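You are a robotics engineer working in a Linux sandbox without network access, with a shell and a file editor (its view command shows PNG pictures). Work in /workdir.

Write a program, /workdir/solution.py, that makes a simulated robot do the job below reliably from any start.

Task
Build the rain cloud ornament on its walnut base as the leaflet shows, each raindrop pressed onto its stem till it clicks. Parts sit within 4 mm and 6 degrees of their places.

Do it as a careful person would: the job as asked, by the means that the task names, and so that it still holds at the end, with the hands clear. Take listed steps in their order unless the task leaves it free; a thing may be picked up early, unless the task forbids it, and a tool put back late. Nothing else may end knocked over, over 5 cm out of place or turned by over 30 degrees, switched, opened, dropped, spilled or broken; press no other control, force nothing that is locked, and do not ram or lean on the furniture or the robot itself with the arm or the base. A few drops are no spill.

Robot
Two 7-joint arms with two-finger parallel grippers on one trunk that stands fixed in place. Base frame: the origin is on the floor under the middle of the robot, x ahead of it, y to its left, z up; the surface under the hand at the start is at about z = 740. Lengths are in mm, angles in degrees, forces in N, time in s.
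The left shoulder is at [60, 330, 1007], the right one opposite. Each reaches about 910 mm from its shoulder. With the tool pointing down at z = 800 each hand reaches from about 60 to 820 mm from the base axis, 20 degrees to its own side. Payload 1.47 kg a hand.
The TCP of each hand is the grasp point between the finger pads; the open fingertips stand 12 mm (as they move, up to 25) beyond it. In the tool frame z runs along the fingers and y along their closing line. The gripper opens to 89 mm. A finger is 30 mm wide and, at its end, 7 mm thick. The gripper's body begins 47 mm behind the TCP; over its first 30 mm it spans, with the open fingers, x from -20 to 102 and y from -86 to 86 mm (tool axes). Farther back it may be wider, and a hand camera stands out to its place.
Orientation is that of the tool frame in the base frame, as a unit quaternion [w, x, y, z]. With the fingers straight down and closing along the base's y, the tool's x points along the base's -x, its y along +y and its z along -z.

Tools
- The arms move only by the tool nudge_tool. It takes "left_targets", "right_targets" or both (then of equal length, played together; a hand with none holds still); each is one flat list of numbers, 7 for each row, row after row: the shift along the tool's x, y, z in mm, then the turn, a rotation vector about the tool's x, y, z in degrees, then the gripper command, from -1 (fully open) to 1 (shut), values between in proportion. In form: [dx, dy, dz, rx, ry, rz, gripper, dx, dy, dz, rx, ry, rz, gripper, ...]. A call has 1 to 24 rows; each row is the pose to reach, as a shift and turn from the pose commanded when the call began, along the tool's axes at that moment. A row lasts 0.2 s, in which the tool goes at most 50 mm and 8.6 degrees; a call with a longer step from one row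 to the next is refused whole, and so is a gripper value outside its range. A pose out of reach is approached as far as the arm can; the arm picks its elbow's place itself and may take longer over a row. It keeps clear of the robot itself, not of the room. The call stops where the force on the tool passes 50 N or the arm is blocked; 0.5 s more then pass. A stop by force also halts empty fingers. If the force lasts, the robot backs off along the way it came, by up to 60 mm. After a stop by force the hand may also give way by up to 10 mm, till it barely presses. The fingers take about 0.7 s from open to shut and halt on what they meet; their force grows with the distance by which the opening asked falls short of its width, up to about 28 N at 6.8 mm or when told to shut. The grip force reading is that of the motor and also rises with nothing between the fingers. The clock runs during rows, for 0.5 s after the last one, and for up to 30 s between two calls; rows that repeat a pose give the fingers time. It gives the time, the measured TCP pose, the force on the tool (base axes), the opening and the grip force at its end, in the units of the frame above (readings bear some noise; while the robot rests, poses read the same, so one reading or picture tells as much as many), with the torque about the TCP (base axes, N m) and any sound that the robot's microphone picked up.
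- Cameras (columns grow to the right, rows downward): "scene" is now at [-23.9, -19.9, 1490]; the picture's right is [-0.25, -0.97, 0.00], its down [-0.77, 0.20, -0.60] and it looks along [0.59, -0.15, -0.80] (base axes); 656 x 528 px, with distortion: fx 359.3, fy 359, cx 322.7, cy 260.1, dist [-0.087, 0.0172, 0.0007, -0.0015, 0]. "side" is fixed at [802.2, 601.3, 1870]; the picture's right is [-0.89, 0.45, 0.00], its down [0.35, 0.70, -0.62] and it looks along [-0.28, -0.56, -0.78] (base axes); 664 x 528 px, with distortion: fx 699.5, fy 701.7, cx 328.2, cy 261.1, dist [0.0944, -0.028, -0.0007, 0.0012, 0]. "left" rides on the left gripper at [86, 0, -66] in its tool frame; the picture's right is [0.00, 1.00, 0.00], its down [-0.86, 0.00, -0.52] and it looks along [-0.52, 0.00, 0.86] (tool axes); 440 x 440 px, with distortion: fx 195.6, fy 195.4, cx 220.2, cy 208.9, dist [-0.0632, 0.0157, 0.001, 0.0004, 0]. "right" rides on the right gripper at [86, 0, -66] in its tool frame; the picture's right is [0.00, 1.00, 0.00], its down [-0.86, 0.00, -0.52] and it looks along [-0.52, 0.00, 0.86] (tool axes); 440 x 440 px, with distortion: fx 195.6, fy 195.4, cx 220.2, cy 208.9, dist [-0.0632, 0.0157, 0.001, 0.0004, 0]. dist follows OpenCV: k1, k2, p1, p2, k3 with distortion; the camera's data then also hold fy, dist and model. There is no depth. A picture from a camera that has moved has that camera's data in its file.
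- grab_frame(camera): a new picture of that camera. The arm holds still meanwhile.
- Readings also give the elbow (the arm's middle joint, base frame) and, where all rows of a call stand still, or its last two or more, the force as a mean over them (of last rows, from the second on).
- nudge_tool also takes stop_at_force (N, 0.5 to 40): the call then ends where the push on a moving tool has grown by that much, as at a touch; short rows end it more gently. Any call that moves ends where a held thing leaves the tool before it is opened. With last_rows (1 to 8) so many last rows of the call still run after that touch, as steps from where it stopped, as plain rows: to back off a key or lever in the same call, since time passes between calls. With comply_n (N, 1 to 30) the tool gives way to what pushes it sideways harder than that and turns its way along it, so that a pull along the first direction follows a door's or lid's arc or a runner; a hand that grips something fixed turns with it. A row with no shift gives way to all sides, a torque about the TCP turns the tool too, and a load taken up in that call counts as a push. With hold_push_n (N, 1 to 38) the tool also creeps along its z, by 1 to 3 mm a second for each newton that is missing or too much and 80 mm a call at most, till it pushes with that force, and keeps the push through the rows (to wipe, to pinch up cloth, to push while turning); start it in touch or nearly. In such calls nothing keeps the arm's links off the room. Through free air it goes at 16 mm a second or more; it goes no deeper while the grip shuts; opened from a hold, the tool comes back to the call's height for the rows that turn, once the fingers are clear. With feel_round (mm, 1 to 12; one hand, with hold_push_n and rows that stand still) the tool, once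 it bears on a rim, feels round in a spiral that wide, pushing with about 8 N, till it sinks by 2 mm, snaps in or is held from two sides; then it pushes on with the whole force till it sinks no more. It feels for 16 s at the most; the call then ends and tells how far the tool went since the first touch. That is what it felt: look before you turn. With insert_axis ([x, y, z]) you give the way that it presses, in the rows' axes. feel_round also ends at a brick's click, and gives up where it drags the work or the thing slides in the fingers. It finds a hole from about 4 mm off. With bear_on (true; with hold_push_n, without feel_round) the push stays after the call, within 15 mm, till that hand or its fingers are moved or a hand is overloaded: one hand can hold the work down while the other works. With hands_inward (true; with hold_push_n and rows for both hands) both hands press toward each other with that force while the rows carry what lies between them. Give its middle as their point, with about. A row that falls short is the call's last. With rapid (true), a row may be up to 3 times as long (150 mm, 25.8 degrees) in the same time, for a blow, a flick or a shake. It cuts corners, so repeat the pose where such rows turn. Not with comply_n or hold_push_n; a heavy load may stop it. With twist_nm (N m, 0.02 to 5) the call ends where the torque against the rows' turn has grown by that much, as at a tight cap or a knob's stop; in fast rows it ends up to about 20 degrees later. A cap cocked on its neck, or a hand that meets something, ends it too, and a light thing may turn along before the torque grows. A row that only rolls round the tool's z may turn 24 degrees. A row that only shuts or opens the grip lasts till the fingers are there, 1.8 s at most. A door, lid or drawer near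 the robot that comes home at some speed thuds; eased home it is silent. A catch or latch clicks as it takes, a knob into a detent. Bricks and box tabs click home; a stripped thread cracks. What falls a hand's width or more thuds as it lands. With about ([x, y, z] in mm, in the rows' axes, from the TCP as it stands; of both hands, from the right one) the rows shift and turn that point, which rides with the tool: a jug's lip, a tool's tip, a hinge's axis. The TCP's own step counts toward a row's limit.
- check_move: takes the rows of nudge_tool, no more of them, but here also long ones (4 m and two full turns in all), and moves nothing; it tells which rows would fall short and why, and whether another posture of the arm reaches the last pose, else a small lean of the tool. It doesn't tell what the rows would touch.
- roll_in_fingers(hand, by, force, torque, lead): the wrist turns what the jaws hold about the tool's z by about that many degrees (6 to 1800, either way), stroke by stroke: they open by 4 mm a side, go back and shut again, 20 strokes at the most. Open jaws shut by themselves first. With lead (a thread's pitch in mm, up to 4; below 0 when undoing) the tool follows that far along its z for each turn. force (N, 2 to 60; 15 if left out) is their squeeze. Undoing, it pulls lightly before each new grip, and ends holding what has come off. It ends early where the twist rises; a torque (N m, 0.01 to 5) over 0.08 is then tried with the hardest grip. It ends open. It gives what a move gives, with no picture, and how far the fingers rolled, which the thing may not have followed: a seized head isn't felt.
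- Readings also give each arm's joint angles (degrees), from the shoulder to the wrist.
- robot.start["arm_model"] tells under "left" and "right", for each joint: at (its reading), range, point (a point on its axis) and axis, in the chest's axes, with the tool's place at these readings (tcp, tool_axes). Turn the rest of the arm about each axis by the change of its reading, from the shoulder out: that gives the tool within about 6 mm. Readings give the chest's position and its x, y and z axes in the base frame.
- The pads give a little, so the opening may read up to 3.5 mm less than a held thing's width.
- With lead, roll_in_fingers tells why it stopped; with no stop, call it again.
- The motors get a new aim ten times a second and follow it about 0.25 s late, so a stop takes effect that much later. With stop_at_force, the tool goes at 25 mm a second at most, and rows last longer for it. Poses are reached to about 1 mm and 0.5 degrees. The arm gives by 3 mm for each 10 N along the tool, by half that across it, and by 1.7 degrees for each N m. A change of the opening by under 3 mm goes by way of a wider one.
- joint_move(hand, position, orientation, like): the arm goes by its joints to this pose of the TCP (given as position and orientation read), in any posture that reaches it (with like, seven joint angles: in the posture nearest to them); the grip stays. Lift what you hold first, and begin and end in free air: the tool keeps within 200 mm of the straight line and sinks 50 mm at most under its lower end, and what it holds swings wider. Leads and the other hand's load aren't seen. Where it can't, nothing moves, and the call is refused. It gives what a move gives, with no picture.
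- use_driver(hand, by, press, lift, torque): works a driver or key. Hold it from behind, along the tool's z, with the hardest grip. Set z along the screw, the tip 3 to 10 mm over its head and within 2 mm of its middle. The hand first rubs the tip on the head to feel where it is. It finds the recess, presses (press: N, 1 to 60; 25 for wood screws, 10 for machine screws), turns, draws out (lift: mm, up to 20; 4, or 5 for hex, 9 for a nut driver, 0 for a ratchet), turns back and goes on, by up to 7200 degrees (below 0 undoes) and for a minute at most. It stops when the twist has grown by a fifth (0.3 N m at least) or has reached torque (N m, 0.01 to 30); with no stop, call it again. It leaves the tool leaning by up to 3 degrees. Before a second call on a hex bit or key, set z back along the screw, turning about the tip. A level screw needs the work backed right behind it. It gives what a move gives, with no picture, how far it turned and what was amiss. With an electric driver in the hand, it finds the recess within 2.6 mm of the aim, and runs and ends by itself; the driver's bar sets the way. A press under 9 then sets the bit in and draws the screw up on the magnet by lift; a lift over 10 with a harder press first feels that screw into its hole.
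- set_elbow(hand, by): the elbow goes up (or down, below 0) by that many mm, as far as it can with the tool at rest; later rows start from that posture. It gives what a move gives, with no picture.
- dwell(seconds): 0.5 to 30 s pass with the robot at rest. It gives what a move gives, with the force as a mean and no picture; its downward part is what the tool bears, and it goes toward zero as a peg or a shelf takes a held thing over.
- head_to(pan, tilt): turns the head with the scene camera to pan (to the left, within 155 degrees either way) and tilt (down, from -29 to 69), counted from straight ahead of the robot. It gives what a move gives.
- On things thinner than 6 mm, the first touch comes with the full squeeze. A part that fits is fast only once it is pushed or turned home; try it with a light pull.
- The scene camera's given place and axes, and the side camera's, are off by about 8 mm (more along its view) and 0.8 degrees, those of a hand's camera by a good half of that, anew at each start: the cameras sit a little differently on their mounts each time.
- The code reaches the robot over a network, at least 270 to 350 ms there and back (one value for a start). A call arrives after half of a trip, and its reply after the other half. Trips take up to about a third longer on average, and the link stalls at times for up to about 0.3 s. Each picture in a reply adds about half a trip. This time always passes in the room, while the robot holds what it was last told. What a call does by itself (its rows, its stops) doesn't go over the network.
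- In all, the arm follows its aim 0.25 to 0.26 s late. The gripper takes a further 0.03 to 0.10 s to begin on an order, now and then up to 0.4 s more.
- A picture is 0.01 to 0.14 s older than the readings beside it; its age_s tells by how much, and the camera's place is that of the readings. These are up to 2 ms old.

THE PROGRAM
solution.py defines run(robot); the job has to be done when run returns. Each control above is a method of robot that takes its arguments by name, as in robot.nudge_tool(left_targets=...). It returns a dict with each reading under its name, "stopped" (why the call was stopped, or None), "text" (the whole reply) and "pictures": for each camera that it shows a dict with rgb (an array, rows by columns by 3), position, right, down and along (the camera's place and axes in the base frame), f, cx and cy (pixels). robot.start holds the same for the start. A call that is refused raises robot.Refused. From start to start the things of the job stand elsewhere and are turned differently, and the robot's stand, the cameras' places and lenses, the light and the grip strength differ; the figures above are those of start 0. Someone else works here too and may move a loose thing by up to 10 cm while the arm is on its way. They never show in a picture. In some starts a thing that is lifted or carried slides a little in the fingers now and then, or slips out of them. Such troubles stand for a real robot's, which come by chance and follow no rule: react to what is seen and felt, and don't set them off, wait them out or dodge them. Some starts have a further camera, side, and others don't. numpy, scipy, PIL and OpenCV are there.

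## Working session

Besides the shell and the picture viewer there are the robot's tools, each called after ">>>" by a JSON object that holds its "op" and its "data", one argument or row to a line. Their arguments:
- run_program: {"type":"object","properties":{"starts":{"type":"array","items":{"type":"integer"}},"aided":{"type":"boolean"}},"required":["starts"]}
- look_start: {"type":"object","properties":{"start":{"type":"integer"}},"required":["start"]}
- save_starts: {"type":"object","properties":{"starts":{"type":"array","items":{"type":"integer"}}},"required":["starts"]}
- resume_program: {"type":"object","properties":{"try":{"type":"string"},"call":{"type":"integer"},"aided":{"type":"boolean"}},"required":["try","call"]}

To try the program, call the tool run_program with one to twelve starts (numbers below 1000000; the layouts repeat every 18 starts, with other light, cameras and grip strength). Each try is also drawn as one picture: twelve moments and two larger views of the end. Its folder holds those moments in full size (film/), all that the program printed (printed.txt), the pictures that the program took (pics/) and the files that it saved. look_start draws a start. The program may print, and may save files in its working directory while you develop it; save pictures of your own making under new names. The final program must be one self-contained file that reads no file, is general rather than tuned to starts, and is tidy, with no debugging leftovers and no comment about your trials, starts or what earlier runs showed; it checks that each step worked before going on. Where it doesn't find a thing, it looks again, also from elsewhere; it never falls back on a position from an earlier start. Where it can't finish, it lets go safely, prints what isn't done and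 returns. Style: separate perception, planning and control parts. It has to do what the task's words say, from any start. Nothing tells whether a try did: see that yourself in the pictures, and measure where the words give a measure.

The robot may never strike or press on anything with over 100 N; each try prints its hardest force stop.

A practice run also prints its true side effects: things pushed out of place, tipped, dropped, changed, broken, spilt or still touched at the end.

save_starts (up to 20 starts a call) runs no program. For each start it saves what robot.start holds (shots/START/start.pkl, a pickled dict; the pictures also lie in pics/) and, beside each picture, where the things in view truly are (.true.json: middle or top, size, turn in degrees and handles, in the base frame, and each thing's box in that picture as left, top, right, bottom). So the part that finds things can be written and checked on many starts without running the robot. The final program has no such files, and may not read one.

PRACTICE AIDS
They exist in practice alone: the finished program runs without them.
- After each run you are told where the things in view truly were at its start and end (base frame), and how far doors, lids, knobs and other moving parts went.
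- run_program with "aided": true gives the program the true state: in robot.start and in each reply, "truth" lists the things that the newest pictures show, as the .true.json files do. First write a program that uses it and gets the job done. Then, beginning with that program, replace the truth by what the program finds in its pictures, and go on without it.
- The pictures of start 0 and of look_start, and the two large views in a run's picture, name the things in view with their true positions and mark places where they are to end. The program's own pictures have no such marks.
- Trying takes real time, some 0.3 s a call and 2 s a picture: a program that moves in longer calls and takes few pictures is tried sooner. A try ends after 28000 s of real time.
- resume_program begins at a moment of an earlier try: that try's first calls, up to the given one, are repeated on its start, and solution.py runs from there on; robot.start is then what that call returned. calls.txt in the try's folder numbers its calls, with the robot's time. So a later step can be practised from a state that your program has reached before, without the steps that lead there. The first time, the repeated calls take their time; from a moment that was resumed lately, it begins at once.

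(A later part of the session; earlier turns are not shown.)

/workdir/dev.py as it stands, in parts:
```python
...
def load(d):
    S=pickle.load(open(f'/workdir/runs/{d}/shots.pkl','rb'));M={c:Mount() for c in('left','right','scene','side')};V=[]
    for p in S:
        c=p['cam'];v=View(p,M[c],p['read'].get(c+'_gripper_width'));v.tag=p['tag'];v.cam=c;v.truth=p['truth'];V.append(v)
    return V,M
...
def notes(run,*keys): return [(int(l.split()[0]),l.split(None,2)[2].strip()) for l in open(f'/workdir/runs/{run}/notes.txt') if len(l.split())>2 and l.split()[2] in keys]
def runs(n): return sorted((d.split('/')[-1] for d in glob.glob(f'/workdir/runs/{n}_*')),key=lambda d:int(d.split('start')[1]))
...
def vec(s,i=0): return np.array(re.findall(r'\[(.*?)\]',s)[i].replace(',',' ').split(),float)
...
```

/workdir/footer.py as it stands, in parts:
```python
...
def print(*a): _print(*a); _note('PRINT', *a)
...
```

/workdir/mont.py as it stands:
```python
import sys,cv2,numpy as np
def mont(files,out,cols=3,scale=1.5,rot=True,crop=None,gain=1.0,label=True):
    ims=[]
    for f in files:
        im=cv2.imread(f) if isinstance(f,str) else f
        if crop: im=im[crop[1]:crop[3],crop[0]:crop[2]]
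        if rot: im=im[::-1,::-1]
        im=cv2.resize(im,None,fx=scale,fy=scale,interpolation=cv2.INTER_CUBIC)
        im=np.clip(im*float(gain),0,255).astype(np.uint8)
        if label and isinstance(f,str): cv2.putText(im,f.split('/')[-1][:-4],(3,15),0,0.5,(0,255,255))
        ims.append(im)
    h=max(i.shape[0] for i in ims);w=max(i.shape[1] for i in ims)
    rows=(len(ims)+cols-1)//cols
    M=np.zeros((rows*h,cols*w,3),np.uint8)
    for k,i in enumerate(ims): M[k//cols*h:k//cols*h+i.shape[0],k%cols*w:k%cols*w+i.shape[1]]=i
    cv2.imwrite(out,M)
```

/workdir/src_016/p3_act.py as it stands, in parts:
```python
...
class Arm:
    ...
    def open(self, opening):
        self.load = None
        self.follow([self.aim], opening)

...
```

>>> {"op": "run_program", "data": {
  "starts": [54,56,58,59,60,61,62,64,65,77,80,83],
  "aided": true
}}

```text
start 54: the program ran to its end; ended at 2018 s after 865 calls; force stops 0; side effects: rc drop5 on the floor; picture: runs/016_start54/film.png
truly, at the start (base frame, mm): walnut base middle [422.0, -240.0, 753.0], turned -168.0 degrees; brass post middle [642.0, 110.0, 832.0], turned -90.0 degrees; brass post middle [642.0, -10.0, 832.0], turned -90.0 degrees; short stem middle [598.0, 90.0, 775.0], turned -90.0 degrees; long stem middle [642.0, 70.0, 795.0], turned -90.0 degrees; short stem middle [598.0, 50.0, 775.0], turned -90.0 degrees; long stem middle [642.0, 30.0, 795.0], turned -90.0 degrees; short stem middle [598.0, 10.0, 775.0], turned -90.0 degrees; white cloud middle [707.0, -408.0, 793.0], turned -86.0 degrees; small gray cloud middle [540.0, -410.0, 779.0], turned -90.0 degrees; sun middle [540.0, -500.0, 790.0], turned -90.0 degrees; raindrop middle [605.0, -239.0, 758.0], turned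 -68.0 degrees; raindrop middle [466.0, 200.0, 758.0], turned -175.0 degrees; raindrop middle [630.0, -181.0, 758.0], turned 31.0 degrees; raindrop middle [494.0, 98.0, 758.0], turned -146.0 degrees; raindrop middle [503.0, -86.0, 758.0], turned 9.0 degrees
truly, at the end (base frame, mm): walnut base middle [422.0, -239.0, 753.0], turned -168.0 degrees; brass post middle [642.0, 110.0, 832.0], turned -90.0 degrees; brass post middle [642.0, -10.0, 832.0], turned -90.0 degrees; short stem middle [492.0, -224.0, 778.0], turned -138.0 degrees; long stem middle [387.0, -246.0, 798.0], turned 42.0 degrees; short stem middle [422.0, -239.0, 778.0], turned 162.0 degrees; long stem middle [457.0, -231.0, 798.0], turned -122.0 degrees; short stem middle [352.0, -254.0, 778.0], turned 162.0 degrees; white cloud middle [707.0, -408.0, 793.0], turned -86.0 degrees; small gray cloud middle [540.0, -410.0, 779.0], turned -90.0 degrees; sun middle [540.0, -500.0, 790.0], turned -90.0 degrees; raindrop middle [457.0, -231.0, 857.0], turned -67.0 degrees; raindrop middle [492.0, -224.0, 817.0], turned 133.0 degrees; raindrop middle [352.0, -254.0, 817.0], turned 29.0 degrees; raindrop middle [422.0, -239.0, 817.0], turned 158.0 degrees; raindrop middle [316.0, -52.0, 10.0], turned -132.0 degrees
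raindrop at +0 mm: the raindrop slipped out of the fingers
solution.py:694: RuntimeWarning: invalid value encountered in divide
  maps.append(np.float32(total / seen).reshape(len(AREA_X), len(AREA_Y)))
raindrop at +36 mm: no loose raindrop is to be seen
raindrop at +36 mm: no loose raindrop is to be seen
raindrop at +36 mm: no loose raindrop is to be seen
raindrop at +36 mm: no loose raindrop is to be seen
raindrop at +36 mm: no loose raindrop is to be seen
raindrop at +36 mm: no loose raindrop is to be seen
raindrop at +36 mm: no hand can get at the raindrop
raindrop at +36 mm: no loose raindrop is to be seen
Giving up: raindrop at +36 mm failed 8 times
Not done: raindrop at +36 mm; post at -110 mm; post at +110 mm; white cloud at +0 mm; sun at +60 mm; gray cloud at -60 mm
t 2017.6 cpu 258

start 56: the program ran to its end; ended at 693 s after 303 calls; force stops 0; side effects: none; picture: runs/016_start56/film.png
truly, at the start (base frame, mm): walnut base middle [581.0, -189.0, 753.0], turned -92.0 degrees; brass post middle [642.0, 110.0, 832.0], turned -90.0 degrees; brass post middle [642.0, -10.0, 832.0], turned -90.0 degrees; short stem middle [598.0, 90.0, 775.0], turned -90.0 degrees; long stem middle [642.0, 70.0, 795.0], turned -90.0 degrees; short stem middle [598.0, 50.0, 775.0], turned -90.0 degrees; long stem middle [642.0, 30.0, 795.0], turned -90.0 degrees; short stem middle [598.0, 10.0, 775.0], turned -90.0 degrees; white cloud middle [721.0, -431.0, 793.0], turned -95.0 degrees; small gray cloud middle [540.0, -410.0, 779.0], turned -90.0 degrees; sun middle [540.0, -500.0, 790.0], turned -90.0 degrees; raindrop middle [680.0, -74.0, 758.0], turned 48.0 degrees; raindrop middle [525.0, 88.0, 758.0], turned -23.0 degrees; raindrop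 middle [363.0, -98.0, 758.0], turned -77.0 degrees; raindrop middle [424.0, -130.0, 758.0], turned -19.0 degrees; raindrop middle [397.0, -320.0, 758.0], turned 35.0 degrees
truly, at the end (base frame, mm): walnut base middle [582.0, -189.0, 753.0], turned -92.0 degrees; brass post middle [577.0, -299.0, 835.0], turned -87.0 degrees; brass post middle [586.0, -79.0, 835.0], turned -77.0 degrees; short stem middle [582.0, -188.0, 778.0], turned -122.0 degrees; long stem middle [580.0, -225.0, 798.0], turned -62.0 degrees; short stem middle [585.0, -116.0, 778.0], turned -108.0 degrees; long stem middle [583.0, -152.0, 798.0], turned -137.0 degrees; short stem middle [579.0, -261.0, 778.0], turned -123.0 degrees; white cloud middle [582.0, -189.0, 956.0], turned -92.0 degrees; small gray cloud middle [585.0, -129.0, 1002.0], turned -92.0 degrees; sun middle [579.0, -248.0, 1013.0], turned -92.0 degrees; raindrop middle [580.0, -225.0, 857.0], turned -21.0 degrees; raindrop middle [582.0, -188.0, 817.0], turned -55.0 degrees; raindrop middle [579.0, -261.0, 817.0], turned -100.0 degrees; raindrop middle [585.0, -116.0, 817.0], turned -31.0 degrees; raindrop middle [583.0, -152.0, 857.0], turned 73.0 degrees
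The ornament is built.
t 692.7 cpu 38

start 58: the program ran to its end; ended at 644 s after 265 calls; force stops 0; side effects: none; picture: runs/016_start58/film.png
truly, at the start (base frame, mm): walnut base middle [553.0, -214.0, 753.0], turned -80.0 degrees; brass post middle [642.0, 110.0, 832.0], turned -90.0 degrees; brass post middle [642.0, -10.0, 832.0], turned -90.0 degrees; short stem middle [598.0, 90.0, 775.0], turned -90.0 degrees; long stem middle [642.0, 70.0, 795.0], turned -90.0 degrees; short stem middle [598.0, 50.0, 775.0], turned -90.0 degrees; long stem middle [642.0, 30.0, 795.0], turned -90.0 degrees; short stem middle [598.0, 10.0, 775.0], turned -90.0 degrees; white cloud middle [702.0, -429.0, 793.0], turned -89.0 degrees; small gray cloud middle [540.0, -410.0, 779.0], turned -90.0 degrees; sun middle [540.0, -500.0, 790.0], turned -90.0 degrees; raindrop middle [701.0, -43.0, 758.0], turned 135.0 degrees; raindrop middle [482.0, 55.0, 758.0], turned 96.0 degrees; raindrop middle [394.0, -95.0, 758.0], turned -42.0 degrees; raindrop middle [709.0, -142.0, 758.0], turned 128.0 degrees; raindrop middle [420.0, -181.0, 758.0], turned 64.0 degrees
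truly, at the end (base frame, mm): walnut base middle [553.0, -214.0, 753.0], turned -80.0 degrees; brass post middle [572.0, -322.0, 835.0], turned -79.0 degrees; brass post middle [533.0, -105.0, 835.0], turned -125.0 degrees; short stem middle [552.0, -214.0, 778.0], turned -110.0 degrees; long stem middle [559.0, -249.0, 798.0], turned -50.0 degrees; short stem middle [540.0, -143.0, 778.0], turned -127.0 degrees; long stem middle [546.0, -179.0, 798.0], turned -125.0 degrees; short stem middle [566.0, -285.0, 778.0], turned -125.0 degrees; white cloud middle [553.0, -213.0, 956.0], turned -80.0 degrees; small gray cloud middle [542.0, -154.0, 1002.0], turned -80.0 degrees; sun middle [564.0, -272.0, 1013.0], turned -80.0 degrees; raindrop middle [559.0, -249.0, 857.0], turned 128.0 degrees; raindrop middle [552.0, -214.0, 817.0], turned 63.0 degrees; raindrop middle [546.0, -179.0, 857.0], turned -66.0 degrees; raindrop middle [566.0, -285.0, 817.0], turned 108.0 degrees; raindrop middle [540.0, -143.0, 817.0], turned 65.0 degrees
The ornament is built.
t 644.0 cpu 38

start 59: the program ran to its end; ended at 698 s after 319 calls; force stops 0; side effects: none; picture: runs/016_start59/film.png
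truly, at the start (base frame, mm): walnut base middle [450.0, -180.0, 753.0], turned -15.0 degrees; brass post middle [642.0, 110.0, 832.0], turned -90.0 degrees; brass post middle [642.0, -10.0, 832.0], turned -90.0 degrees; short stem middle [598.0, 90.0, 775.0], turned -90.0 degrees; long stem middle [642.0, 70.0, 795.0], turned -90.0 degrees; short stem middle [598.0, 50.0, 775.0], turned -90.0 degrees; long stem middle [642.0, 30.0, 795.0], turned -90.0 degrees; short stem middle [598.0, 10.0, 775.0], turned -90.0 degrees; white cloud middle [642.0, -451.0, 793.0], turned -87.0 degrees; small gray cloud middle [540.0, -410.0, 779.0], turned -90.0 degrees; sun middle [540.0, -500.0, 790.0], turned -90.0 degrees; raindrop middle [796.0, 67.0, 758.0], turned 179.0 degrees; raindrop middle [710.0, 101.0, 758.0], turned -68.0 degrees; raindrop middle [384.0, 33.0, 758.0], turned -38.0 degrees; raindrop middle [471.0, -348.0, 758.0], turned -62.0 degrees; raindrop middle [447.0, -56.0, 758.0], turned -167.0 degrees
truly, at the end (base frame, mm): walnut base middle [450.0, -180.0, 753.0], turned -15.0 degrees; brass post middle [642.0, 110.0, 832.0], turned -90.0 degrees; brass post middle [642.0, -10.0, 832.0], turned -90.0 degrees; short stem middle [380.0, -162.0, 778.0], turned 166.0 degrees; long stem middle [485.0, -189.0, 798.0], turned 15.0 degrees; short stem middle [449.0, -180.0, 778.0], turned -104.0 degrees; long stem middle [415.0, -171.0, 798.0], turned -149.0 degrees; short stem middle [519.0, -198.0, 778.0], turned -119.0 degrees; white cloud middle [642.0, -451.0, 793.0], turned -87.0 degrees; small gray cloud middle [540.0, -410.0, 779.0], turned -90.0 degrees; sun middle [540.0, -500.0, 790.0], turned -90.0 degrees; raindrop middle [870.0, 40.0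, 758.0], turned 179.0 degrees; raindrop middle [415.0, -171.0, 857.0], turned -73.0 degrees; raindrop middle [380.0, -162.0, 817.0], turned -68.0 degrees; raindrop middle [519.0, -198.0, 817.0], turned -41.0 degrees; raindrop middle [449.0, -180.0, 817.0], turned 179.0 degrees
raindrop at -36 mm: the raindrop didn't click
raindrop at -36 mm: the raindrop didn't click
raindrop at +36 mm: the raindrop is no longer where it was
raindrop at +36 mm: no hand can get at the raindrop
raindrop at +36 mm: no hand can get at the raindrop
raindrop at +36 mm: no hand can get at the raindrop
raindrop at +36 mm: no hand can get at the raindrop
raindrop at +36 mm: no hand can get at the raindrop
raindrop at +36 mm: no hand can get at the raindrop
raindrop at +36 mm: no hand can get at the raindrop
Giving up: raindrop at +36 mm failed 8 times
Not done: raindrop at +36 mm; post at -110 mm; post at +110 mm; white cloud at +0 mm; sun at +60 mm; gray cloud at -60 mm
t 697.9 cpu 75

start 60: the program ran to its end; ended at 637 s after 273 calls; force stops 0; side effects: none; picture: runs/016_start60/film.png
truly, at the start (base frame, mm): walnut base middle [474.0, -213.0, 753.0], turned 0.0 degrees; brass post middle [642.0, 110.0, 832.0], turned -90.0 degrees; brass post middle [642.0, -10.0, 832.0], turned -90.0 degrees; short stem middle [598.0, 90.0, 775.0], turned -90.0 degrees; long stem middle [642.0, 70.0, 795.0], turned -90.0 degrees; short stem middle [598.0, 50.0, 775.0], turned -90.0 degrees; long stem middle [642.0, 30.0, 795.0], turned -90.0 degrees; short stem middle [598.0, 10.0, 775.0], turned -90.0 degrees; white cloud middle [733.0, -433.0, 793.0], turned -116.0 degrees; small gray cloud middle [540.0, -410.0, 779.0], turned -90.0 degrees; sun middle [540.0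, -500.0, 790.0], turned -90.0 degrees; raindrop middle [375.0, 60.0, 758.0], turned 98.0 degrees; raindrop middle [704.0, -71.0, 758.0], turned -173.0 degrees; raindrop middle [665.0, -213.0, 758.0], turned -95.0 degrees; raindrop middle [631.0, -102.0, 758.0], turned 144.0 degrees; raindrop middle [460.0, 8.0, 758.0], turned 80.0 degrees
truly, at the end (base frame, mm): walnut base middle [475.0, -213.0, 753.0], turned -1.0 degrees; brass post middle [585.0, -215.0, 835.0], turned -75.0 degrees; brass post middle [365.0, -212.0, 835.0], turned -45.0 degrees; short stem middle [403.0, -212.0, 778.0], turned 179.0 degrees; long stem middle [511.0, -213.0, 798.0], turned -121.0 degrees; short stem middle [475.0, -213.0, 778.0], turned -121.0 degrees; long stem middle [439.0, -213.0, 798.0], turned -135.0 degrees; short stem middle [547.0, -214.0, 778.0], turned -121.0 degrees; white cloud middle [475.0, -214.0, 956.0], turned -1.0 degrees; small gray cloud middle [415.0, -214.0, 1002.0], turned -1.0 degrees; sun middle [535.0, -215.0, 1013.0], turned -1.0 degrees; raindrop middle [439.0, -213.0, 857.0], turned 60.0 degrees; raindrop middle [511.0, -213.0, 857.0], turned 111.0 degrees; raindrop middle [475.0, -213.0, 817.0], turned -91.0 degrees; raindrop middle [547.0, -214.0, 817.0], turned 113.0 degrees; raindrop middle [403.0, -212.0, 817.0], turned 52.0 degrees
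The ornament is built.
t 637.1 cpu 39

start 61: the program ran to its end; ended at 848 s after 355 calls; force stops 0; side effects: none; picture: runs/016_start61/film.png
truly, at the start (base frame, mm): walnut base middle [606.0, -183.0, 753.0], turned -91.0 degrees; brass post middle [642.0, 110.0, 832.0], turned -90.0 degrees; brass post middle [642.0, -10.0, 832.0], turned -90.0 degrees; short stem middle [598.0, 90.0, 775.0], turned -90.0 degrees; long stem middle [642.0, 70.0, 795.0], turned -90.0 degrees; short stem middle [598.0, 50.0, 775.0], turned -90.0 degrees; long stem middle [642.0, 30.0, 795.0], turned -90.0 degrees; short stem middle [598.0, 10.0, 775.0], turned -90.0 degrees; white cloud middle [692.0, -432.0, 793.0], turned -90.0 degrees; small gray cloud middle [540.0, -410.0, 779.0], turned -90.0 degrees; sun middle [540.0, -500.0, 790.0], turned -90.0 degrees; raindrop middle [326.0, -143.0, 758.0], turned -133.0 degrees; raindrop middle [716.0, -133.0, 758.0], turned 165.0 degrees; raindrop middle [747.0, 181.0, 758.0], turned -100.0 degrees; raindrop middle [419.0, 25.0, 758.0], turned 10.0 degrees; raindrop middle [481.0, 78.0, 758.0], turned 133.0 degrees
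truly, at the end (base frame, mm): walnut base middle [604.0, -183.0, 753.0], turned -91.0 degrees; brass post middle [642.0, 110.0, 832.0], turned -90.0 degrees; brass post middle [642.0, -10.0, 832.0], turned -90.0 degrees; short stem middle [605.0, -183.0, 778.0], turned -117.0 degrees; long stem middle [604.0, -219.0, 798.0], turned -61.0 degrees; short stem middle [605.0, -111.0, 778.0], turned -106.0 degrees; long stem middle [605.0, -147.0, 798.0], turned -121.0 degrees; short stem middle [603.0, -255.0, 778.0], turned -121.0 degrees; white cloud middle [692.0, -432.0, 793.0], turned -90.0 degrees; small gray cloud middle [540.0, -410.0, 779.0], turned -90.0 degrees; sun middle [540.0, -500.0, 790.0], turned -90.0 degrees; raindrop middle [603.0, -255.0, 817.0], turned 160.0 degrees; raindrop middle [605.0, -111.0, 817.0], turned 176.0 degrees; raindrop middle [605.0, -147.0, 857.0], turned -131.0 degrees; raindrop middle [537.0, -365.0, 750.0], turned 169.0 degrees; raindrop middle [605.0, -183.0, 817.0], turned 100.0 degrees
raindrop at -72 mm: the raindrop slipped out of the fingers
raindrop at +36 mm: no hand can get at the raindrop
raindrop at +36 mm: no hand can get at the raindrop
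raindrop at +36 mm: no hand can get at the raindrop
raindrop at +36 mm: no hand can get at the raindrop
raindrop at +36 mm: no hand can get at the raindrop
raindrop at +36 mm: no hand can get at the raindrop
raindrop at +36 mm: no hand can get at the raindrop
raindrop at +36 mm: no hand can get at the raindrop
Giving up: raindrop at +36 mm failed 8 times
Not done: raindrop at +36 mm; post at -110 mm; post at +110 mm; white cloud at +0 mm; sun at +60 mm; gray cloud at -60 mm
t 847.4 cpu 102

start 62: the program ran to its end; ended at 697 s after 296 calls; force stops 0; side effects: none; picture: runs/016_start62/film.png
truly, at the start (base frame, mm): walnut base middle [590.0, -200.0, 753.0], turned -86.0 degrees; brass post middle [642.0, 110.0, 832.0], turned -90.0 degrees; brass post middle [642.0, -10.0, 832.0], turned -90.0 degrees; short stem middle [598.0, 90.0, 775.0], turned -90.0 degrees; long stem middle [642.0, 70.0, 795.0], turned -90.0 degrees; short stem middle [598.0, 50.0, 775.0], turned -90.0 degrees; long stem middle [642.0, 30.0, 795.0], turned -90.0 degrees; short stem middle [598.0, 10.0, 775.0], turned -90.0 degrees; white cloud middle [703.0, -427.0, 793.0], turned -99.0 degrees; small gray cloud middle [540.0, -410.0, 779.0], turned -90.0 degrees; sun middle [540.0, -500.0, 790.0], turned -90.0 degrees; raindrop middle [336.0, 12.0, 758.0], turned 145.0 degrees; raindrop middle [388.0, -81.0, 758.0], turned -47.0 degrees; raindrop middle [468.0, 102.0, 758.0], turned 151.0 degrees; raindrop middle [677.0, 177.0, 758.0], turned 152.0 degrees; raindrop middle [477.0, -176.0, 758.0], turned -167.0 degrees
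truly, at the end (base frame, mm): walnut base middle [590.0, -200.0, 753.0], turned -86.0 degrees; brass post middle [597.0, -310.0, 835.0], turned -90.0 degrees; brass post middle [583.0, -91.0, 835.0], turned -72.0 degrees; short stem middle [590.0, -200.0, 778.0], turned -117.0 degrees; long stem middle [592.0, -236.0, 798.0], turned -56.0 degrees; short stem middle [586.0, -128.0, 778.0], turned -101.0 degrees; long stem middle [588.0, -164.0, 798.0], turned -131.0 degrees; short stem middle [595.0, -272.0, 778.0], turned -116.0 degrees; white cloud middle [590.0, -200.0, 956.0], turned -86.0 degrees; small gray cloud middle [586.0, -141.0, 1002.0], turned -87.0 degrees; sun middle [594.0, -260.0, 1013.0], turned -87.0 degrees; raindrop middle [588.0, -164.0, 857.0], turned 77.0 degrees; raindrop middle [595.0, -272.0, 817.0], turned -72.0 degrees; raindrop middle [590.0, -200.0, 817.0], turned 109.0 degrees; raindrop middle [592.0, -236.0, 857.0], turned 110.0 degrees; raindrop middle [586.0, -128.0, 817.0], turned -164.0 degrees
The ornament is built.
t 697.0 cpu 45

start 64: the program ran to its end; ended at 938 s after 370 calls; force stops 0; side effects: none; picture: runs/016_start64/film.png
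truly, at the start (base frame, mm): walnut base middle [417.0, -348.0, 753.0], turned -86.0 degrees; brass post middle [692.0, 60.0, 832.0], turned -90.0 degrees; brass post middle [692.0, -60.0, 832.0], turned -90.0 degrees; short stem middle [648.0, 40.0, 775.0], turned -90.0 degrees; long stem middle [692.0, 20.0, 795.0], turned -90.0 degrees; short stem middle [648.0, 0.0, 775.0], turned -90.0 degrees; long stem middle [692.0, -20.0, 795.0], turned -90.0 degrees; short stem middle [648.0, -40.0, 775.0], turned -90.0 degrees; white cloud middle [675.0, -339.0, 793.0], turned -89.0 degrees; small gray cloud middle [590.0, -460.0, 779.0], turned -90.0 degrees; sun middle [590.0, -550.0, 790.0], turned -90.0 degrees; raindrop middle [548.0, -125.0, 758.0], turned -175.0 degrees; raindrop middle [763.0, -176.0, 758.0], turned 64.0 degrees; raindrop middle [729.0, 87.0, 758.0], turned -38.0 degrees; raindrop middle [778.0, -36.0, 758.0], turned -52.0 degrees; raindrop middle [548.0, 18.0, 758.0], turned 106.0 degrees
truly, at the end (base frame, mm): walnut base middle [417.0, -348.0, 753.0], turned -86.0 degrees; brass post middle [426.0, -458.0, 835.0], turned -83.0 degrees; brass post middle [409.0, -239.0, 835.0], turned -146.0 degrees; short stem middle [412.0, -276.0, 778.0], turned 167.0 degrees; long stem middle [414.0, -312.0, 798.0], turned -56.0 degrees; short stem middle [417.0, -348.0, 778.0], turned 139.0 degrees; long stem middle [420.0, -384.0, 798.0], turned 139.0 degrees; short stem middle [423.0, -420.0, 778.0], turned 154.0 degrees; white cloud middle [418.0, -348.0, 956.0], turned -86.0 degrees; small gray cloud middle [414.0, -289.0, 1002.0], turned -86.0 degrees; sun middle [423.0, -408.0, 1013.0], turned -86.0 degrees; raindrop middle [417.0, -348.0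, 817.0], turned 149.0 degrees; raindrop middle [412.0, -276.0, 817.0], turned 25.0 degrees; raindrop middle [414.0, -312.0, 857.0], turned 168.0 degrees; raindrop middle [423.0, -420.0, 817.0], turned -26.0 degrees; raindrop middle [420.0, -384.0, 857.0], turned 15.0 degrees
raindrop at +0 mm: the raindrop slipped out of the fingers
raindrop at -36 mm: the post slipped out of the fingers
The ornament is built.
t 938.0 cpu 80

start 65: the program ran to its end; ended at 791 s after 322 calls; force stops 0; side effects: none; picture: runs/016_start65/film.png
truly, at the start (base frame, mm): walnut base middle [538.0, -144.0, 753.0], turned -4.0 degrees; brass post middle [692.0, 110.0, 832.0], turned -90.0 degrees; brass post middle [692.0, -10.0, 832.0], turned -90.0 degrees; short stem middle [648.0, 90.0, 775.0], turned -90.0 degrees; long stem middle [692.0, 70.0, 795.0], turned -90.0 degrees; short stem middle [648.0, 50.0, 775.0], turned -90.0 degrees; long stem middle [692.0, 30.0, 795.0], turned -90.0 degrees; short stem middle [648.0, 10.0, 775.0], turned -90.0 degrees; white cloud middle [720.0, -415.0, 793.0], turned -66.0 degrees; small gray cloud middle [590.0, -410.0, 779.0], turned -90.0 degrees; sun middle [590.0, -500.0, 790.0], turned -90.0 degrees; raindrop middle [536.0, 144.0, 758.0], turned -12.0 degrees; raindrop middle [757.0, -147.0, 758.0], turned -122.0 degrees; raindrop middle [750.0, 145.0, 758.0], turned -160.0 degrees; raindrop middle [558.0, 63.0, 758.0], turned 125.0 degrees; raindrop middle [544.0, -424.0, 758.0], turned -43.0 degrees
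truly, at the end (base frame, mm): walnut base middle [538.0, -145.0, 753.0], turned -4.0 degrees; brass post middle [648.0, -152.0, 835.0], turned -64.0 degrees; brass post middle [428.0, -138.0, 835.0], turned -139.0 degrees; short stem middle [538.0, -144.0, 778.0], turned -109.0 degrees; long stem middle [502.0, -142.0, 798.0], turned -64.0 degrees; short stem middle [466.0, -140.0, 778.0], turned -95.0 degrees; long stem middle [574.0, -147.0, 798.0], turned -93.0 degrees; short stem middle [610.0, -149.0, 778.0], turned -109.0 degrees; white cloud middle [538.0, -145.0, 956.0], turned -4.0 degrees; small gray cloud middle [478.0, -141.0, 1002.0], turned -4.0 degrees; sun middle [598.0, -148.0, 1013.0], turned -4.0 degrees; raindrop middle [466.0, -140.0, 817.0], turned -13.0 degrees; raindrop middle [610.0, -149.0, 817.0], turned -151.0 degrees; raindrop middle [574.0, -147.0, 857.0], turned -105.0 degrees; raindrop middle [538.0, -144.0, 817.0], turned 123.0 degrees; raindrop middle [502.0, -142.0, 857.0], turned -52.0 degrees
The ornament is built.
t 791.0 cpu 45

start 77: the program ran to its end; ended at 774 s after 316 calls; force stops 0; side effects: none; picture: runs/016_start77/film.png
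truly, at the start (base frame, mm): walnut base middle [450.0, -180.0, 753.0], turned -15.0 degrees; brass post middle [642.0, 110.0, 832.0], turned -90.0 degrees; brass post middle [642.0, -10.0, 832.0], turned -90.0 degrees; short stem middle [598.0, 90.0, 775.0], turned -90.0 degrees; long stem middle [642.0, 70.0, 795.0], turned -90.0 degrees; short stem middle [598.0, 50.0, 775.0], turned -90.0 degrees; long stem middle [642.0, 30.0, 795.0], turned -90.0 degrees; short stem middle [598.0, 10.0, 775.0], turned -90.0 degrees; white cloud middle [642.0, -451.0, 793.0], turned -87.0 degrees; small gray cloud middle [540.0, -410.0, 779.0], turned -90.0 degrees; sun middle [540.0, -500.0, 790.0], turned -90.0 degrees; raindrop middle [796.0, 67.0, 758.0], turned 179.0 degrees; raindrop middle [710.0, 101.0, 758.0], turned -68.0 degrees; raindrop middle [384.0, 33.0, 758.0], turned -38.0 degrees; raindrop middle [471.0, -348.0, 758.0], turned -62.0 degrees; raindrop middle [447.0, -56.0, 758.0], turned -167.0 degrees
truly, at the end (base frame, mm): walnut base middle [451.0, -180.0, 753.0], turned -15.0 degrees; brass post middle [557.0, -208.0, 835.0], turned -90.0 degrees; brass post middle [344.0, -151.0, 835.0], turned -60.0 degrees; short stem middle [381.0, -161.0, 778.0], turned 165.0 degrees; long stem middle [485.0, -188.0, 798.0], turned 15.0 degrees; short stem middle [451.0, -179.0, 778.0], turned -105.0 degrees; long stem middle [416.0, -170.0, 798.0], turned -150.0 degrees; short stem middle [520.0, -198.0, 778.0], turned -120.0 degrees; white cloud middle [451.0, -180.0, 956.0], turned -15.0 degrees; small gray cloud middle [392.0, -165.0, 1002.0], turned -15.0 degrees; sun middle [508.0, -196.0, 1013.0], turned -15.0 degrees; raindrop middle [485.0, -188.0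, 857.0], turned 31.0 degrees; raindrop middle [416.0, -170.0, 857.0], turned -150.0 degrees; raindrop middle [381.0, -161.0, 817.0], turned -69.0 degrees; raindrop middle [520.0, -198.0, 817.0], turned -47.0 degrees; raindrop middle [451.0, -179.0, 817.0], turned 177.0 degrees
The ornament is built.
t 773.5 cpu 45

start 80: the program ran to its end; ended at 704 s after 293 calls; force stops 0; side effects: none; picture: runs/016_start80/film.png
truly, at the start (base frame, mm): walnut base middle [590.0, -200.0, 753.0], turned -86.0 degrees; brass post middle [642.0, 110.0, 832.0], turned -90.0 degrees; brass post middle [642.0, -10.0, 832.0], turned -90.0 degrees; short stem middle [598.0, 90.0, 775.0], turned -90.0 degrees; long stem middle [642.0, 70.0, 795.0], turned -90.0 degrees; short stem middle [598.0, 50.0, 775.0], turned -90.0 degrees; long stem middle [642.0, 30.0, 795.0], turned -90.0 degrees; short stem middle [598.0, 10.0, 775.0], turned -90.0 degrees; white cloud middle [703.0, -427.0, 793.0], turned -99.0 degrees; small gray cloud middle [540.0, -410.0, 779.0], turned -90.0 degrees; sun middle [540.0, -500.0, 790.0], turned -90.0 degrees; raindrop middle [336.0, 12.0, 758.0], turned 145.0 degrees; raindrop middle [388.0, -81.0, 758.0], turned -47.0 degrees; raindrop middle [468.0, 102.0, 758.0], turned 151.0 degrees; raindrop middle [677.0, 177.0, 758.0], turned 152.0 degrees; raindrop middle [477.0, -176.0, 758.0], turned -167.0 degrees
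truly, at the end (base frame, mm): walnut base middle [589.0, -199.0, 753.0], turned -86.0 degrees; brass post middle [597.0, -308.0, 835.0], turned -86.0 degrees; brass post middle [583.0, -89.0, 835.0], turned -72.0 degrees; short stem middle [590.0, -199.0, 778.0], turned -116.0 degrees; long stem middle [592.0, -234.0, 798.0], turned -57.0 degrees; short stem middle [585.0, -127.0, 778.0], turned -101.0 degrees; long stem middle [587.0, -163.0, 798.0], turned -131.0 degrees; short stem middle [594.0, -270.0, 778.0], turned -116.0 degrees; white cloud middle [590.0, -199.0, 956.0], turned -86.0 degrees; small gray cloud middle [586.0, -139.0, 1002.0], turned -86.0 degrees; sun middle [594.0, -259.0, 1013.0], turned -86.0 degrees; raindrop middle [587.0, -163.0, 857.0], turned 71.0 degrees; raindrop middle [594.0, -270.0, 817.0], turned -78.0 degrees; raindrop middle [590.0, -199.0, 817.0], turned 109.0 degrees; raindrop middle [592.0, -234.0, 857.0], turned 107.0 degrees; raindrop middle [585.0, -127.0, 817.0], turned -166.0 degrees
The ornament is built.
t 704.1 cpu 47

start 83: the program ran to its end; ended at 787 s after 326 calls; force stops 0; side effects: none; picture: runs/016_start83/film.png
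truly, at the start (base frame, mm): walnut base middle [538.0, -144.0, 753.0], turned -4.0 degrees; brass post middle [692.0, 110.0, 832.0], turned -90.0 degrees; brass post middle [692.0, -10.0, 832.0], turned -90.0 degrees; short stem middle [648.0, 90.0, 775.0], turned -90.0 degrees; long stem middle [692.0, 70.0, 795.0], turned -90.0 degrees; short stem middle [648.0, 50.0, 775.0], turned -90.0 degrees; long stem middle [692.0, 30.0, 795.0], turned -90.0 degrees; short stem middle [648.0, 10.0, 775.0], turned -90.0 degrees; white cloud middle [720.0, -415.0, 793.0], turned -66.0 degrees; small gray cloud middle [590.0, -410.0, 779.0], turned -90.0 degrees; sun middle [590.0, -500.0, 790.0], turned -90.0 degrees; raindrop middle [536.0, 144.0, 758.0], turned -12.0 degrees; raindrop middle [757.0, -147.0, 758.0], turned -122.0 degrees; raindrop middle [750.0, 145.0, 758.0], turned -160.0 degrees; raindrop middle [558.0, 63.0, 758.0], turned 125.0 degrees; raindrop middle [544.0, -424.0, 758.0], turned -43.0 degrees
truly, at the end (base frame, mm): walnut base middle [538.0, -144.0, 753.0], turned -4.0 degrees; brass post middle [647.0, -151.0, 835.0], turned -122.0 degrees; brass post middle [428.0, -137.0, 835.0], turned -139.0 degrees; short stem middle [538.0, -145.0, 778.0], turned -109.0 degrees; long stem middle [502.0, -142.0, 798.0], turned -64.0 degrees; short stem middle [466.0, -140.0, 778.0], turned -94.0 degrees; long stem middle [574.0, -147.0, 798.0], turned -94.0 degrees; short stem middle [609.0, -149.0, 778.0], turned -109.0 degrees; white cloud middle [538.0, -144.0, 956.0], turned -4.0 degrees; small gray cloud middle [478.0, -140.0, 1002.0], turned -4.0 degrees; sun middle [598.0, -147.0, 1013.0], turned -4.0 degrees; raindrop middle [466.0, -140.0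, 817.0], turned -12.0 degrees; raindrop middle [609.0, -149.0, 817.0], turned -152.0 degrees; raindrop middle [574.0, -147.0, 857.0], turned -35.0 degrees; raindrop middle [538.0, -145.0, 817.0], turned 136.0 degrees; raindrop middle [502.0, -142.0, 857.0], turned -40.0 degrees
raindrop at +36 mm: the raindrop is no longer where it was
The ornament is built.
t 786.4 cpu 50
```

```bash
cd /workdir && cat show.sh; cat an.py; for s in 54 59 61 64; do echo == $s; grep -n -E "PRINT|SEARCH|FOUND|HEARD.*thud" runs/016_start$s/notes.txt | cut -c1-230 | head -9; done
```

```text
awk -v a=$2 -v b=$3 '$1>=a && $1<=b' runs/$1/notes.txt | grep -Ev "${4:-ZZZ}" | sed 's/  */ /g; s/\[ /[/g; s/ \]/]/g; s/true-est(tool)//' | cut -c1-${5:-130}
import sys,re,glob,numpy as np
for d in sorted(glob.glob(f'runs/{sys.argv[1]}_*'),key=lambda d:int(d.split('start')[1])):
    out=[];m=0;h=[]
    for l in open(d+'/notes.txt'):
        w=l.split()
        if w[2]=='TAKE': m=0;h=[]
        if w[2]=='MISS': m+=1
        if w[2]=='held': h.append((int(w[0]),np.array(re.search(r'\[(.*?)\]',l)[1].split(),float),float(re.search(r'tilt (\S+)',l)[1])))
        if w[2]=='SEATED':
            big=[x for x in h if np.linalg.norm(x[1])>2.2 or 1<x[2]<60]
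            out.append(w[3][2:4]+str(m)+(f'!{big[0][0]}' if big else ''))
    print(d.split('start')[1],*out)
== 54
92:166 t373 HEARD thud, thud, thud
93:166 t373 PRINT raindrop at +0 mm: the raindrop slipped out of the fingers
94:169 t378 SEARCH raindrop [ 422.2 -239.   910.9]
99:228 t511 FOUND False [ 387.  -246.2  798.7] [0.0, 0.0, 1.0] {'name': 'raindrop', 'centre': [605.0, -239.0, 758.0], 'size': [24.0, 24.0, 35.0], 'yaw': -68.0, 'tilt': 0, 'foot_top_z': [740.0, 775.0]}
136:286 t640 SEARCH raindrop [ 421.8 -238.9  753.7]
142:351 t791 FOUND False [ 457.  -231.4  857.2] [0.0, 0.0, 1.0] {'name': 'raindrop', 'centre': [457.0, -231.0, 857.0], 'size': [24.0, 24.0, 35.0], 'yaw': -67.0, 'tilt': 0, 'foot_top_z': [839.0, 874.0]}
143:351 t791 PRINT raindrop at +36 mm: no loose raindrop is to be seen
144:354 t798 SEARCH raindrop [ 421.8 -238.9  753.7]
150:419 t950 FOUND False [ 457.  -231.4  857.2] [0.0, 0.0, 1.0] {'name': 'raindrop', 'centre': [457.0, -231.0, 857.0], 'size': [24.0, 24.0, 35.0], 'yaw': -67.0, 'tilt': 0, 'foot_top_z': [839.0, 874.0]}
== 59
87:171 t402 PRINT raindrop at -36 mm: the raindrop didn't click
95:181 t420 PRINT raindrop at -36 mm: the raindrop didn't click
112:214 t500 PRINT raindrop at +36 mm: the raindrop is no longer where it was
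113:217 t505 SEARCH raindrop [795.4  66.6 758.6]
116:234 t544 FOUND True [869.7  39.8 758.6] [0.0, 0.0, 1.0] {'name': 'raindrop', 'centre': [870.0, 40.0, 758.0], 'size': [24.0, 24.0, 35.0], 'yaw': 179.0, 'tilt': 0, 'foot_top_z': [740.0, 775.0]}
117:234 t544 PRINT raindrop at +36 mm: no hand can get at the raindrop
118:237 t552 SEARCH raindrop [869.7  39.8 758.6]
119:247 t566 FOUND True [869.7  39.6 758.6] [0.0, 0.0, 1.0] {'name': 'raindrop', 'centre': [870.0, 40.0, 758.0], 'size': [24.0, 24.0, 35.0], 'yaw': 179.0, 'tilt': 0, 'foot_top_z': [740.0, 775.0]}
120:247 t566 PRINT raindrop at +36 mm: no hand can get at the raindrop
== 61
106:180 t421 HEARD thud
107:180 t421 PRINT raindrop at -72 mm: the raindrop slipped out of the fingers
108:183 t426 SEARCH raindrop [417.6  24.6 800.9]
110:195 t453 FOUND True [ 536.1 -365.7  749.7] [0.42, 0.87, -0.28] {'name': 'raindrop', 'centre': [537.0, -365.0, 750.0], 'size': [24.0, 24.0, 35.0], 'yaw': 169.0, 'tilt': 106, 'foot_top_z': [728.0, 771.0]}
145:258 t612 PRINT raindrop at +36 mm: no hand can get at the raindrop
146:261 t622 SEARCH raindrop [ 536.1 -365.7  749.7]
148:273 t647 FOUND True [ 536.3 -365.8  749.7] [0.41, 0.87, -0.28] {'name': 'raindrop', 'centre': [537.0, -365.0, 750.0], 'size': [24.0, 24.0, 35.0], 'yaw': 169.0, 'tilt': 106, 'foot_top_z': [728.0, 771.0]}
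149:273 t647 PRINT raindrop at +36 mm: no hand can get at the raindrop
150:276 t659 SEARCH raindrop [ 536.3 -365.8  749.7]
== 64
56:130 t328 HEARD thud
57:130 t328 PRINT raindrop at +0 mm: the raindrop slipped out of the fingers
58:133 t334 SEARCH raindrop [ 425.8 -303.4  918.1]
60:147 t365 FOUND True [ 544.5 -609.5  751.3] [0.92, -0.26, -0.28] {'name': 'raindrop', 'centre': [544.0, -609.0, 750.0], 'size': [24.0, 24.0, 35.0], 'yaw': -110.0, 'tilt': 106, 'foot_top_z': [730.0, 769.0]}
95:202 t510 HEARD thud
96:202 t510 PRINT raindrop at -36 mm: the post slipped out of the fingers
97:205 t515 SEARCH post [ 345.6  558.4 1057.1]
98:215 t534 FOUND True [278.7 497.2 746.5] [-0.96, 0.27, 0.0] {'name': 'brass post', 'centre': [279.0, 497.0, 745.0], 'size': [10.0, 10.0, 175.0], 'yaw': 74.0, 'tilt': 90, 'foot_top_z': [738.0, 752.0]}
172:370 t938 PRINT The ornament is built.
```

```bash
cd /workdir && cat tr.py; echo; ./show.sh 016_start54 155 168; python tr.py 016_start54 158 167 . | cut -c1-200; echo; ./show.sh 016_start61 172 182;  python tr.py 016_start61 174 181 . | cut -c1-200; echo; ./show.sh 016_start59 155 195
```

```text
from dev import *
run,a,b,pat=sys.argv[1],int(sys.argv[2]),int(sys.argv[3]),sys.argv[4]
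st,L,P=getlog(run)
for i in range(a-1,min(b,len(L))):
    n,k,r=L[i]
    if n=='grab_frame': print(i+1,'pic',P[i+1],[(t['name'][:7],np.round(t['centre'],1).tolist(),t['tilt']) for t in r.get('truth') or [] if re.search(pat,t['name'])])
    elif not isinstance(r,str):
        h='left' if 'left_targets' in k or k.get('hand')=='left' else 'right'
        print(i+1,n[:5],h[0],len(k.get(h+'_targets',[]))//7,r[h+'_position'],tl(rp(r,h)),r[h+'_contact_force'],r[h+'_gripper_width'],(r['stopped'] or '')[:18],r.get('heard') or '')

156 t352 feel 3 [0.2 0.1 5.1] [0.0, 0.2, 1.0] stop
159 t354 SEATED ('long stem', 36) [389. -245. 894.] yaw12 tilt-15 [17 -7 -3 136 0 66 2]
159 t354 TAKE r raindrop [503. -86. 767.] yaw31 tilt0 cost0.7
161 t360 track raindrop True 1.00 [0. -0.2 0.] true-est [0.4 -0. -0.2]
163 t366 feel 4 [-0. -0.5 0.9] [-0.8, 0.0, 0.1] 
166 t373 STOP stopped in row 12 (right hand): the held thing left the tool
166 t373 HEARD thud, thud, thud
166 t373 PRINT raindrop at +0 mm: the raindrop slipped out of the fingers
158 nudge r 4 [389.7, -245.5, 893.4] 12/-15 [0.4, 0.0, -0.1] 17.6  
159 pic (193, 'right') [('walnut ', [422.0, -239.0, 753.0], 0), ('brass p', [642.0, 110.0, 832.0], 0), ('brass p', [642.0, -10.0, 832.0], 0), ('short s', [492.0, -224.0, 778.0], 0), ('long st', [387.0
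160 nudge r 12 [502.8, -87.1, 827.7] 31/-0 [0.0, 0.8, 0.2] 38.7  
161 pic (195, 'right') [('walnut ', [422.0, -239.0, 753.0], 0), ('brass p', [642.0, 110.0, 832.0], 0), ('brass p', [642.0, -10.0, 832.0], 0), ('short s', [492.0, -224.0, 778.0], 0), ('long st', [387.0
162 nudge r 3 [502.7, -86.0, 772.7] 31/-0 [-0.3, 0.3, 0.1] 38.7  
163 nudge r 6 [502.9, -86.6, 767.2] 31/-0 [-0.8, 0.0, 0.1] 38.7  
164 nudge r 3 [503.0, -86.6, 767.3] 31/-0 [0.0, -0.8, -1.1] 24.0  
165 nudge r 8 [502.5, -85.6, 827.7] 31/0 [0.1, -0.2, 0.1] 24.0  
166 nudge r 13 [420.9, -239.3, 934.3] 12/-0 [-0.2, 0.5, -4.1] 0.3 stopped in row 12  thud, thud, thud
167 dwell r 0 [422.1, -239.2, 937.5] 12/0 [-0.2, 0.4, -0.1] 0.3  

174 t404 SEATED ('raindrop', 0) [604. -182. 880.] yaw-91 tilt0 [14 22 1 101 0 55 106]
174 t404 TAKE r raindrop [417. 25. 766.] yaw-65 tilt0 cost0.5
176 t411 track raindrop True 1.00 [-0.6 0.5 0.] true-est [1.3 0.3 0.6]
178 t417 feel 4 [0.1 0.2 0.9] [0.2, -0.1, -0.5] 
180 t421 HEARD thud
180 t421 PRINT raindrop at -72 mm: the raindrop slipped out of the fingers
174 pic (210, 'right') [('walnut ', [604.0, -183.0, 753.0], 0), ('brass p', [642.0, 110.0, 832.0], 0), ('brass p', [642.0, -10.0, 832.0], 0), ('short s', [605.0, -183.0, 778.0], 0), ('long st', [604.0
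175 nudge r 15 [418.5, 26.1, 827.6] -65/0 [-0.4, 0.7, -0.2] 38.5  
176 pic (212, 'right') [('walnut ', [604.0, -183.0, 753.0], 0), ('brass p', [642.0, 110.0, 832.0], 0), ('brass p', [642.0, -10.0, 832.0], 0), ('short s', [605.0, -183.0, 778.0], 0), ('long st', [604.0
177 nudge r 3 [418.7, 25.0, 772.1] -65/0 [-0.3, -0.4, -0.3] 38.5  
178 nudge r 6 [418.6, 25.2, 766.6] -65/0 [0.2, -0.1, -0.5] 38.5  
179 nudge r 3 [418.5, 25.2, 766.6] -65/0 [0.1, -0.3, -0.4] 23.0  
180 nudge r 8 [418.7, 24.8, 827.4] -65/0 [0.5, -0.3, -0.7] 0.2  thud
181 dwell r 0 [418.3, 25.0, 827.6] -65/0 [-0.2, -0.6, 0.6] 0.2  

157 t367 SEATED ('raindrop', 72) [519. -198. 880.] yaw-15 tilt0 [10 7 5 123 0 49 31]
157 t367 TAKE r raindrop [711. 93. 771.] yaw94 tilt45 cost2.7
160 t376 track raindrop True 1.00 [-0.6 1.1 0.] true-est [-1. 1.9 -0.6]
162 t382 feel 4 [-0.7 0.4 0.4] [0.7, -0.4, 0.2] 
166 t391 held raindrop  [-0.8 0.1 3.1] tilt 6 w 23.4 20.9
166 t391 track base True 0.95 [1.1 -0.5 -0.1] true-est [-1.1 1.6 -1.1]
166 t391 INSERT [419. -178. 870.] yaw120 tilt45
169 t398 feel 3 [0.6 -0.4 6.7] [-0.7, -0.3, 2.4] stop
170 t400 feel 6 [1.2 -0.3 7.9] [-0.4, -0.8, 1.6] stop
171 t402 feel 15 [1.2 1.2 10.7] [0.4, -0.5, 3.8] stop
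171 t402 PRINT raindrop at -36 mm: the raindrop didn't click
173 t405 tight [2, 23, 68, 68, 68, 68, 68, 32, 14]
176 t410 held raindrop  [-1.1 -0.6 3.] tilt 6 w 23.4 21.1
176 t410 track base True 0.98 [0. -0.4 0.] true-est [-1. 2. -1.1]
176 t410 INSERT [418. -179. 870.] yaw105 tilt45
179 t416 feel 3 [0.3 -0.5 6.8] [0.5, 0.1, 0.4] stop
180 t418 feel 6 [1.1 -0.4 7.7] [-0.1, -0.5, 2.1] stop
181 t420 feel 15 [3.2 -0. 10.7] [-0.3, 0.7, 2.9] stop
181 t420 PRINT raindrop at -36 mm: the raindrop didn't click
183 t424 SETDOWN right [324. 16. 771.] yaw135 tilt45
183 t424 tight [2, 20, 68, 68, 68, 68, 68, 68, 68, 68, 68, 68, 68, 68, 68]
187 t434 feel 3 [2.6 1. 10.6] [0.6, -0.1, 0.5] stop
190 t440 UNWIND right 77 [-25 -28 54 96 23 100 -127]
```

```bash
cd /workdir; cat t32.py
```

```text
from dev import *
for run in runs('011')+runs('014'):
    o=[f'{l.split()[1][:5]}@{c}:{np.linalg.norm(vec(l)):.0f}' for c,l in notes(run,'held') if np.linalg.norm(vec(l))>2.9]
    s=[f'FALL {l.split()[1][:5]}@{c}' for c,l in notes(run,'PRINT') if 'slipped' in l]
    if o or s: print(run,*o,*s)
```

```bash
cd /workdir && cat > t42.py <<'EOF'
from dev import *
import os
for run in sum((runs(n) for n in('008','009','010','011','012','013','014','015','016')),[]):
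    if not os.path.exists(f'runs/{run}/log.pkl') or not os.path.exists(f'runs/{run}/notes.txt'): continue
    st,L=pickle.load(open(f'runs/{run}/log.pkl','rb'))
    T=notes(run,'TAKE');F=[c for c,l in notes(run,'FORCED')]
    for c,l in notes(run,'PRINT'):
        if 'slipped' not in l: continue
        kind=l.split('the ')[1].split(' slipped')[0];forced=c in F
        n,k,r=L[c-1];h='left' if 'left_targets' in k else 'right';p=np.array(r[h+'_position']);q=np.array(L[c-2][2][h+'_position'])
        tk=[x for x in T if x[0]<=c];t0=[i for i in range(tk[-1][0],c) if L[i][0]=='nudge_tool' and h+'_targets' in L[i][1] and L[i][1][h+'_targets'][-1]==1]
        f=[x for x in notes(run,'FOUND') if x[0]>c]
        e=vec(f[0][1]) if f and 'True' in f[0][1][:12] else None
        print(run[:3],run.split('start')[1],'F' if forced else ' ',kind[:5],'take#',len(tk),f'held {r["time_s"]-L[t0[0]][2]["time_s"]:.0f}s' if t0 else '',q.round(),p.round(),(r['stopped'] or '')[11:17],len(k.get(h+'_targets',[]))//7,'->',None if e is None else (e[:2].round(),int(np.linalg.norm(e[:2]-p[:2]))))
EOF
python t42.py | sed 's/array//; s/  */ /g; s/\. / /g' | grep -v " F [^r]"
```

```text
011 14 raind take# 8 held 6s [364 -8 817.] [ 521 -225 916.] row 13 17 -> NoneTraceback (most recent call last):
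  File "/workdir/t42.py", line 10, in <module>
    n,k,r=L[c-1];h='left' if 'left_targets' in k else 'right';p=np.array(r[h+'_position']);q=np.array(L[c-2][2][h+'_position'])
                                                                                                      ~~~~~~~~~^^^^^^^^^^^^^^^
KeyError: 'right_position'
```

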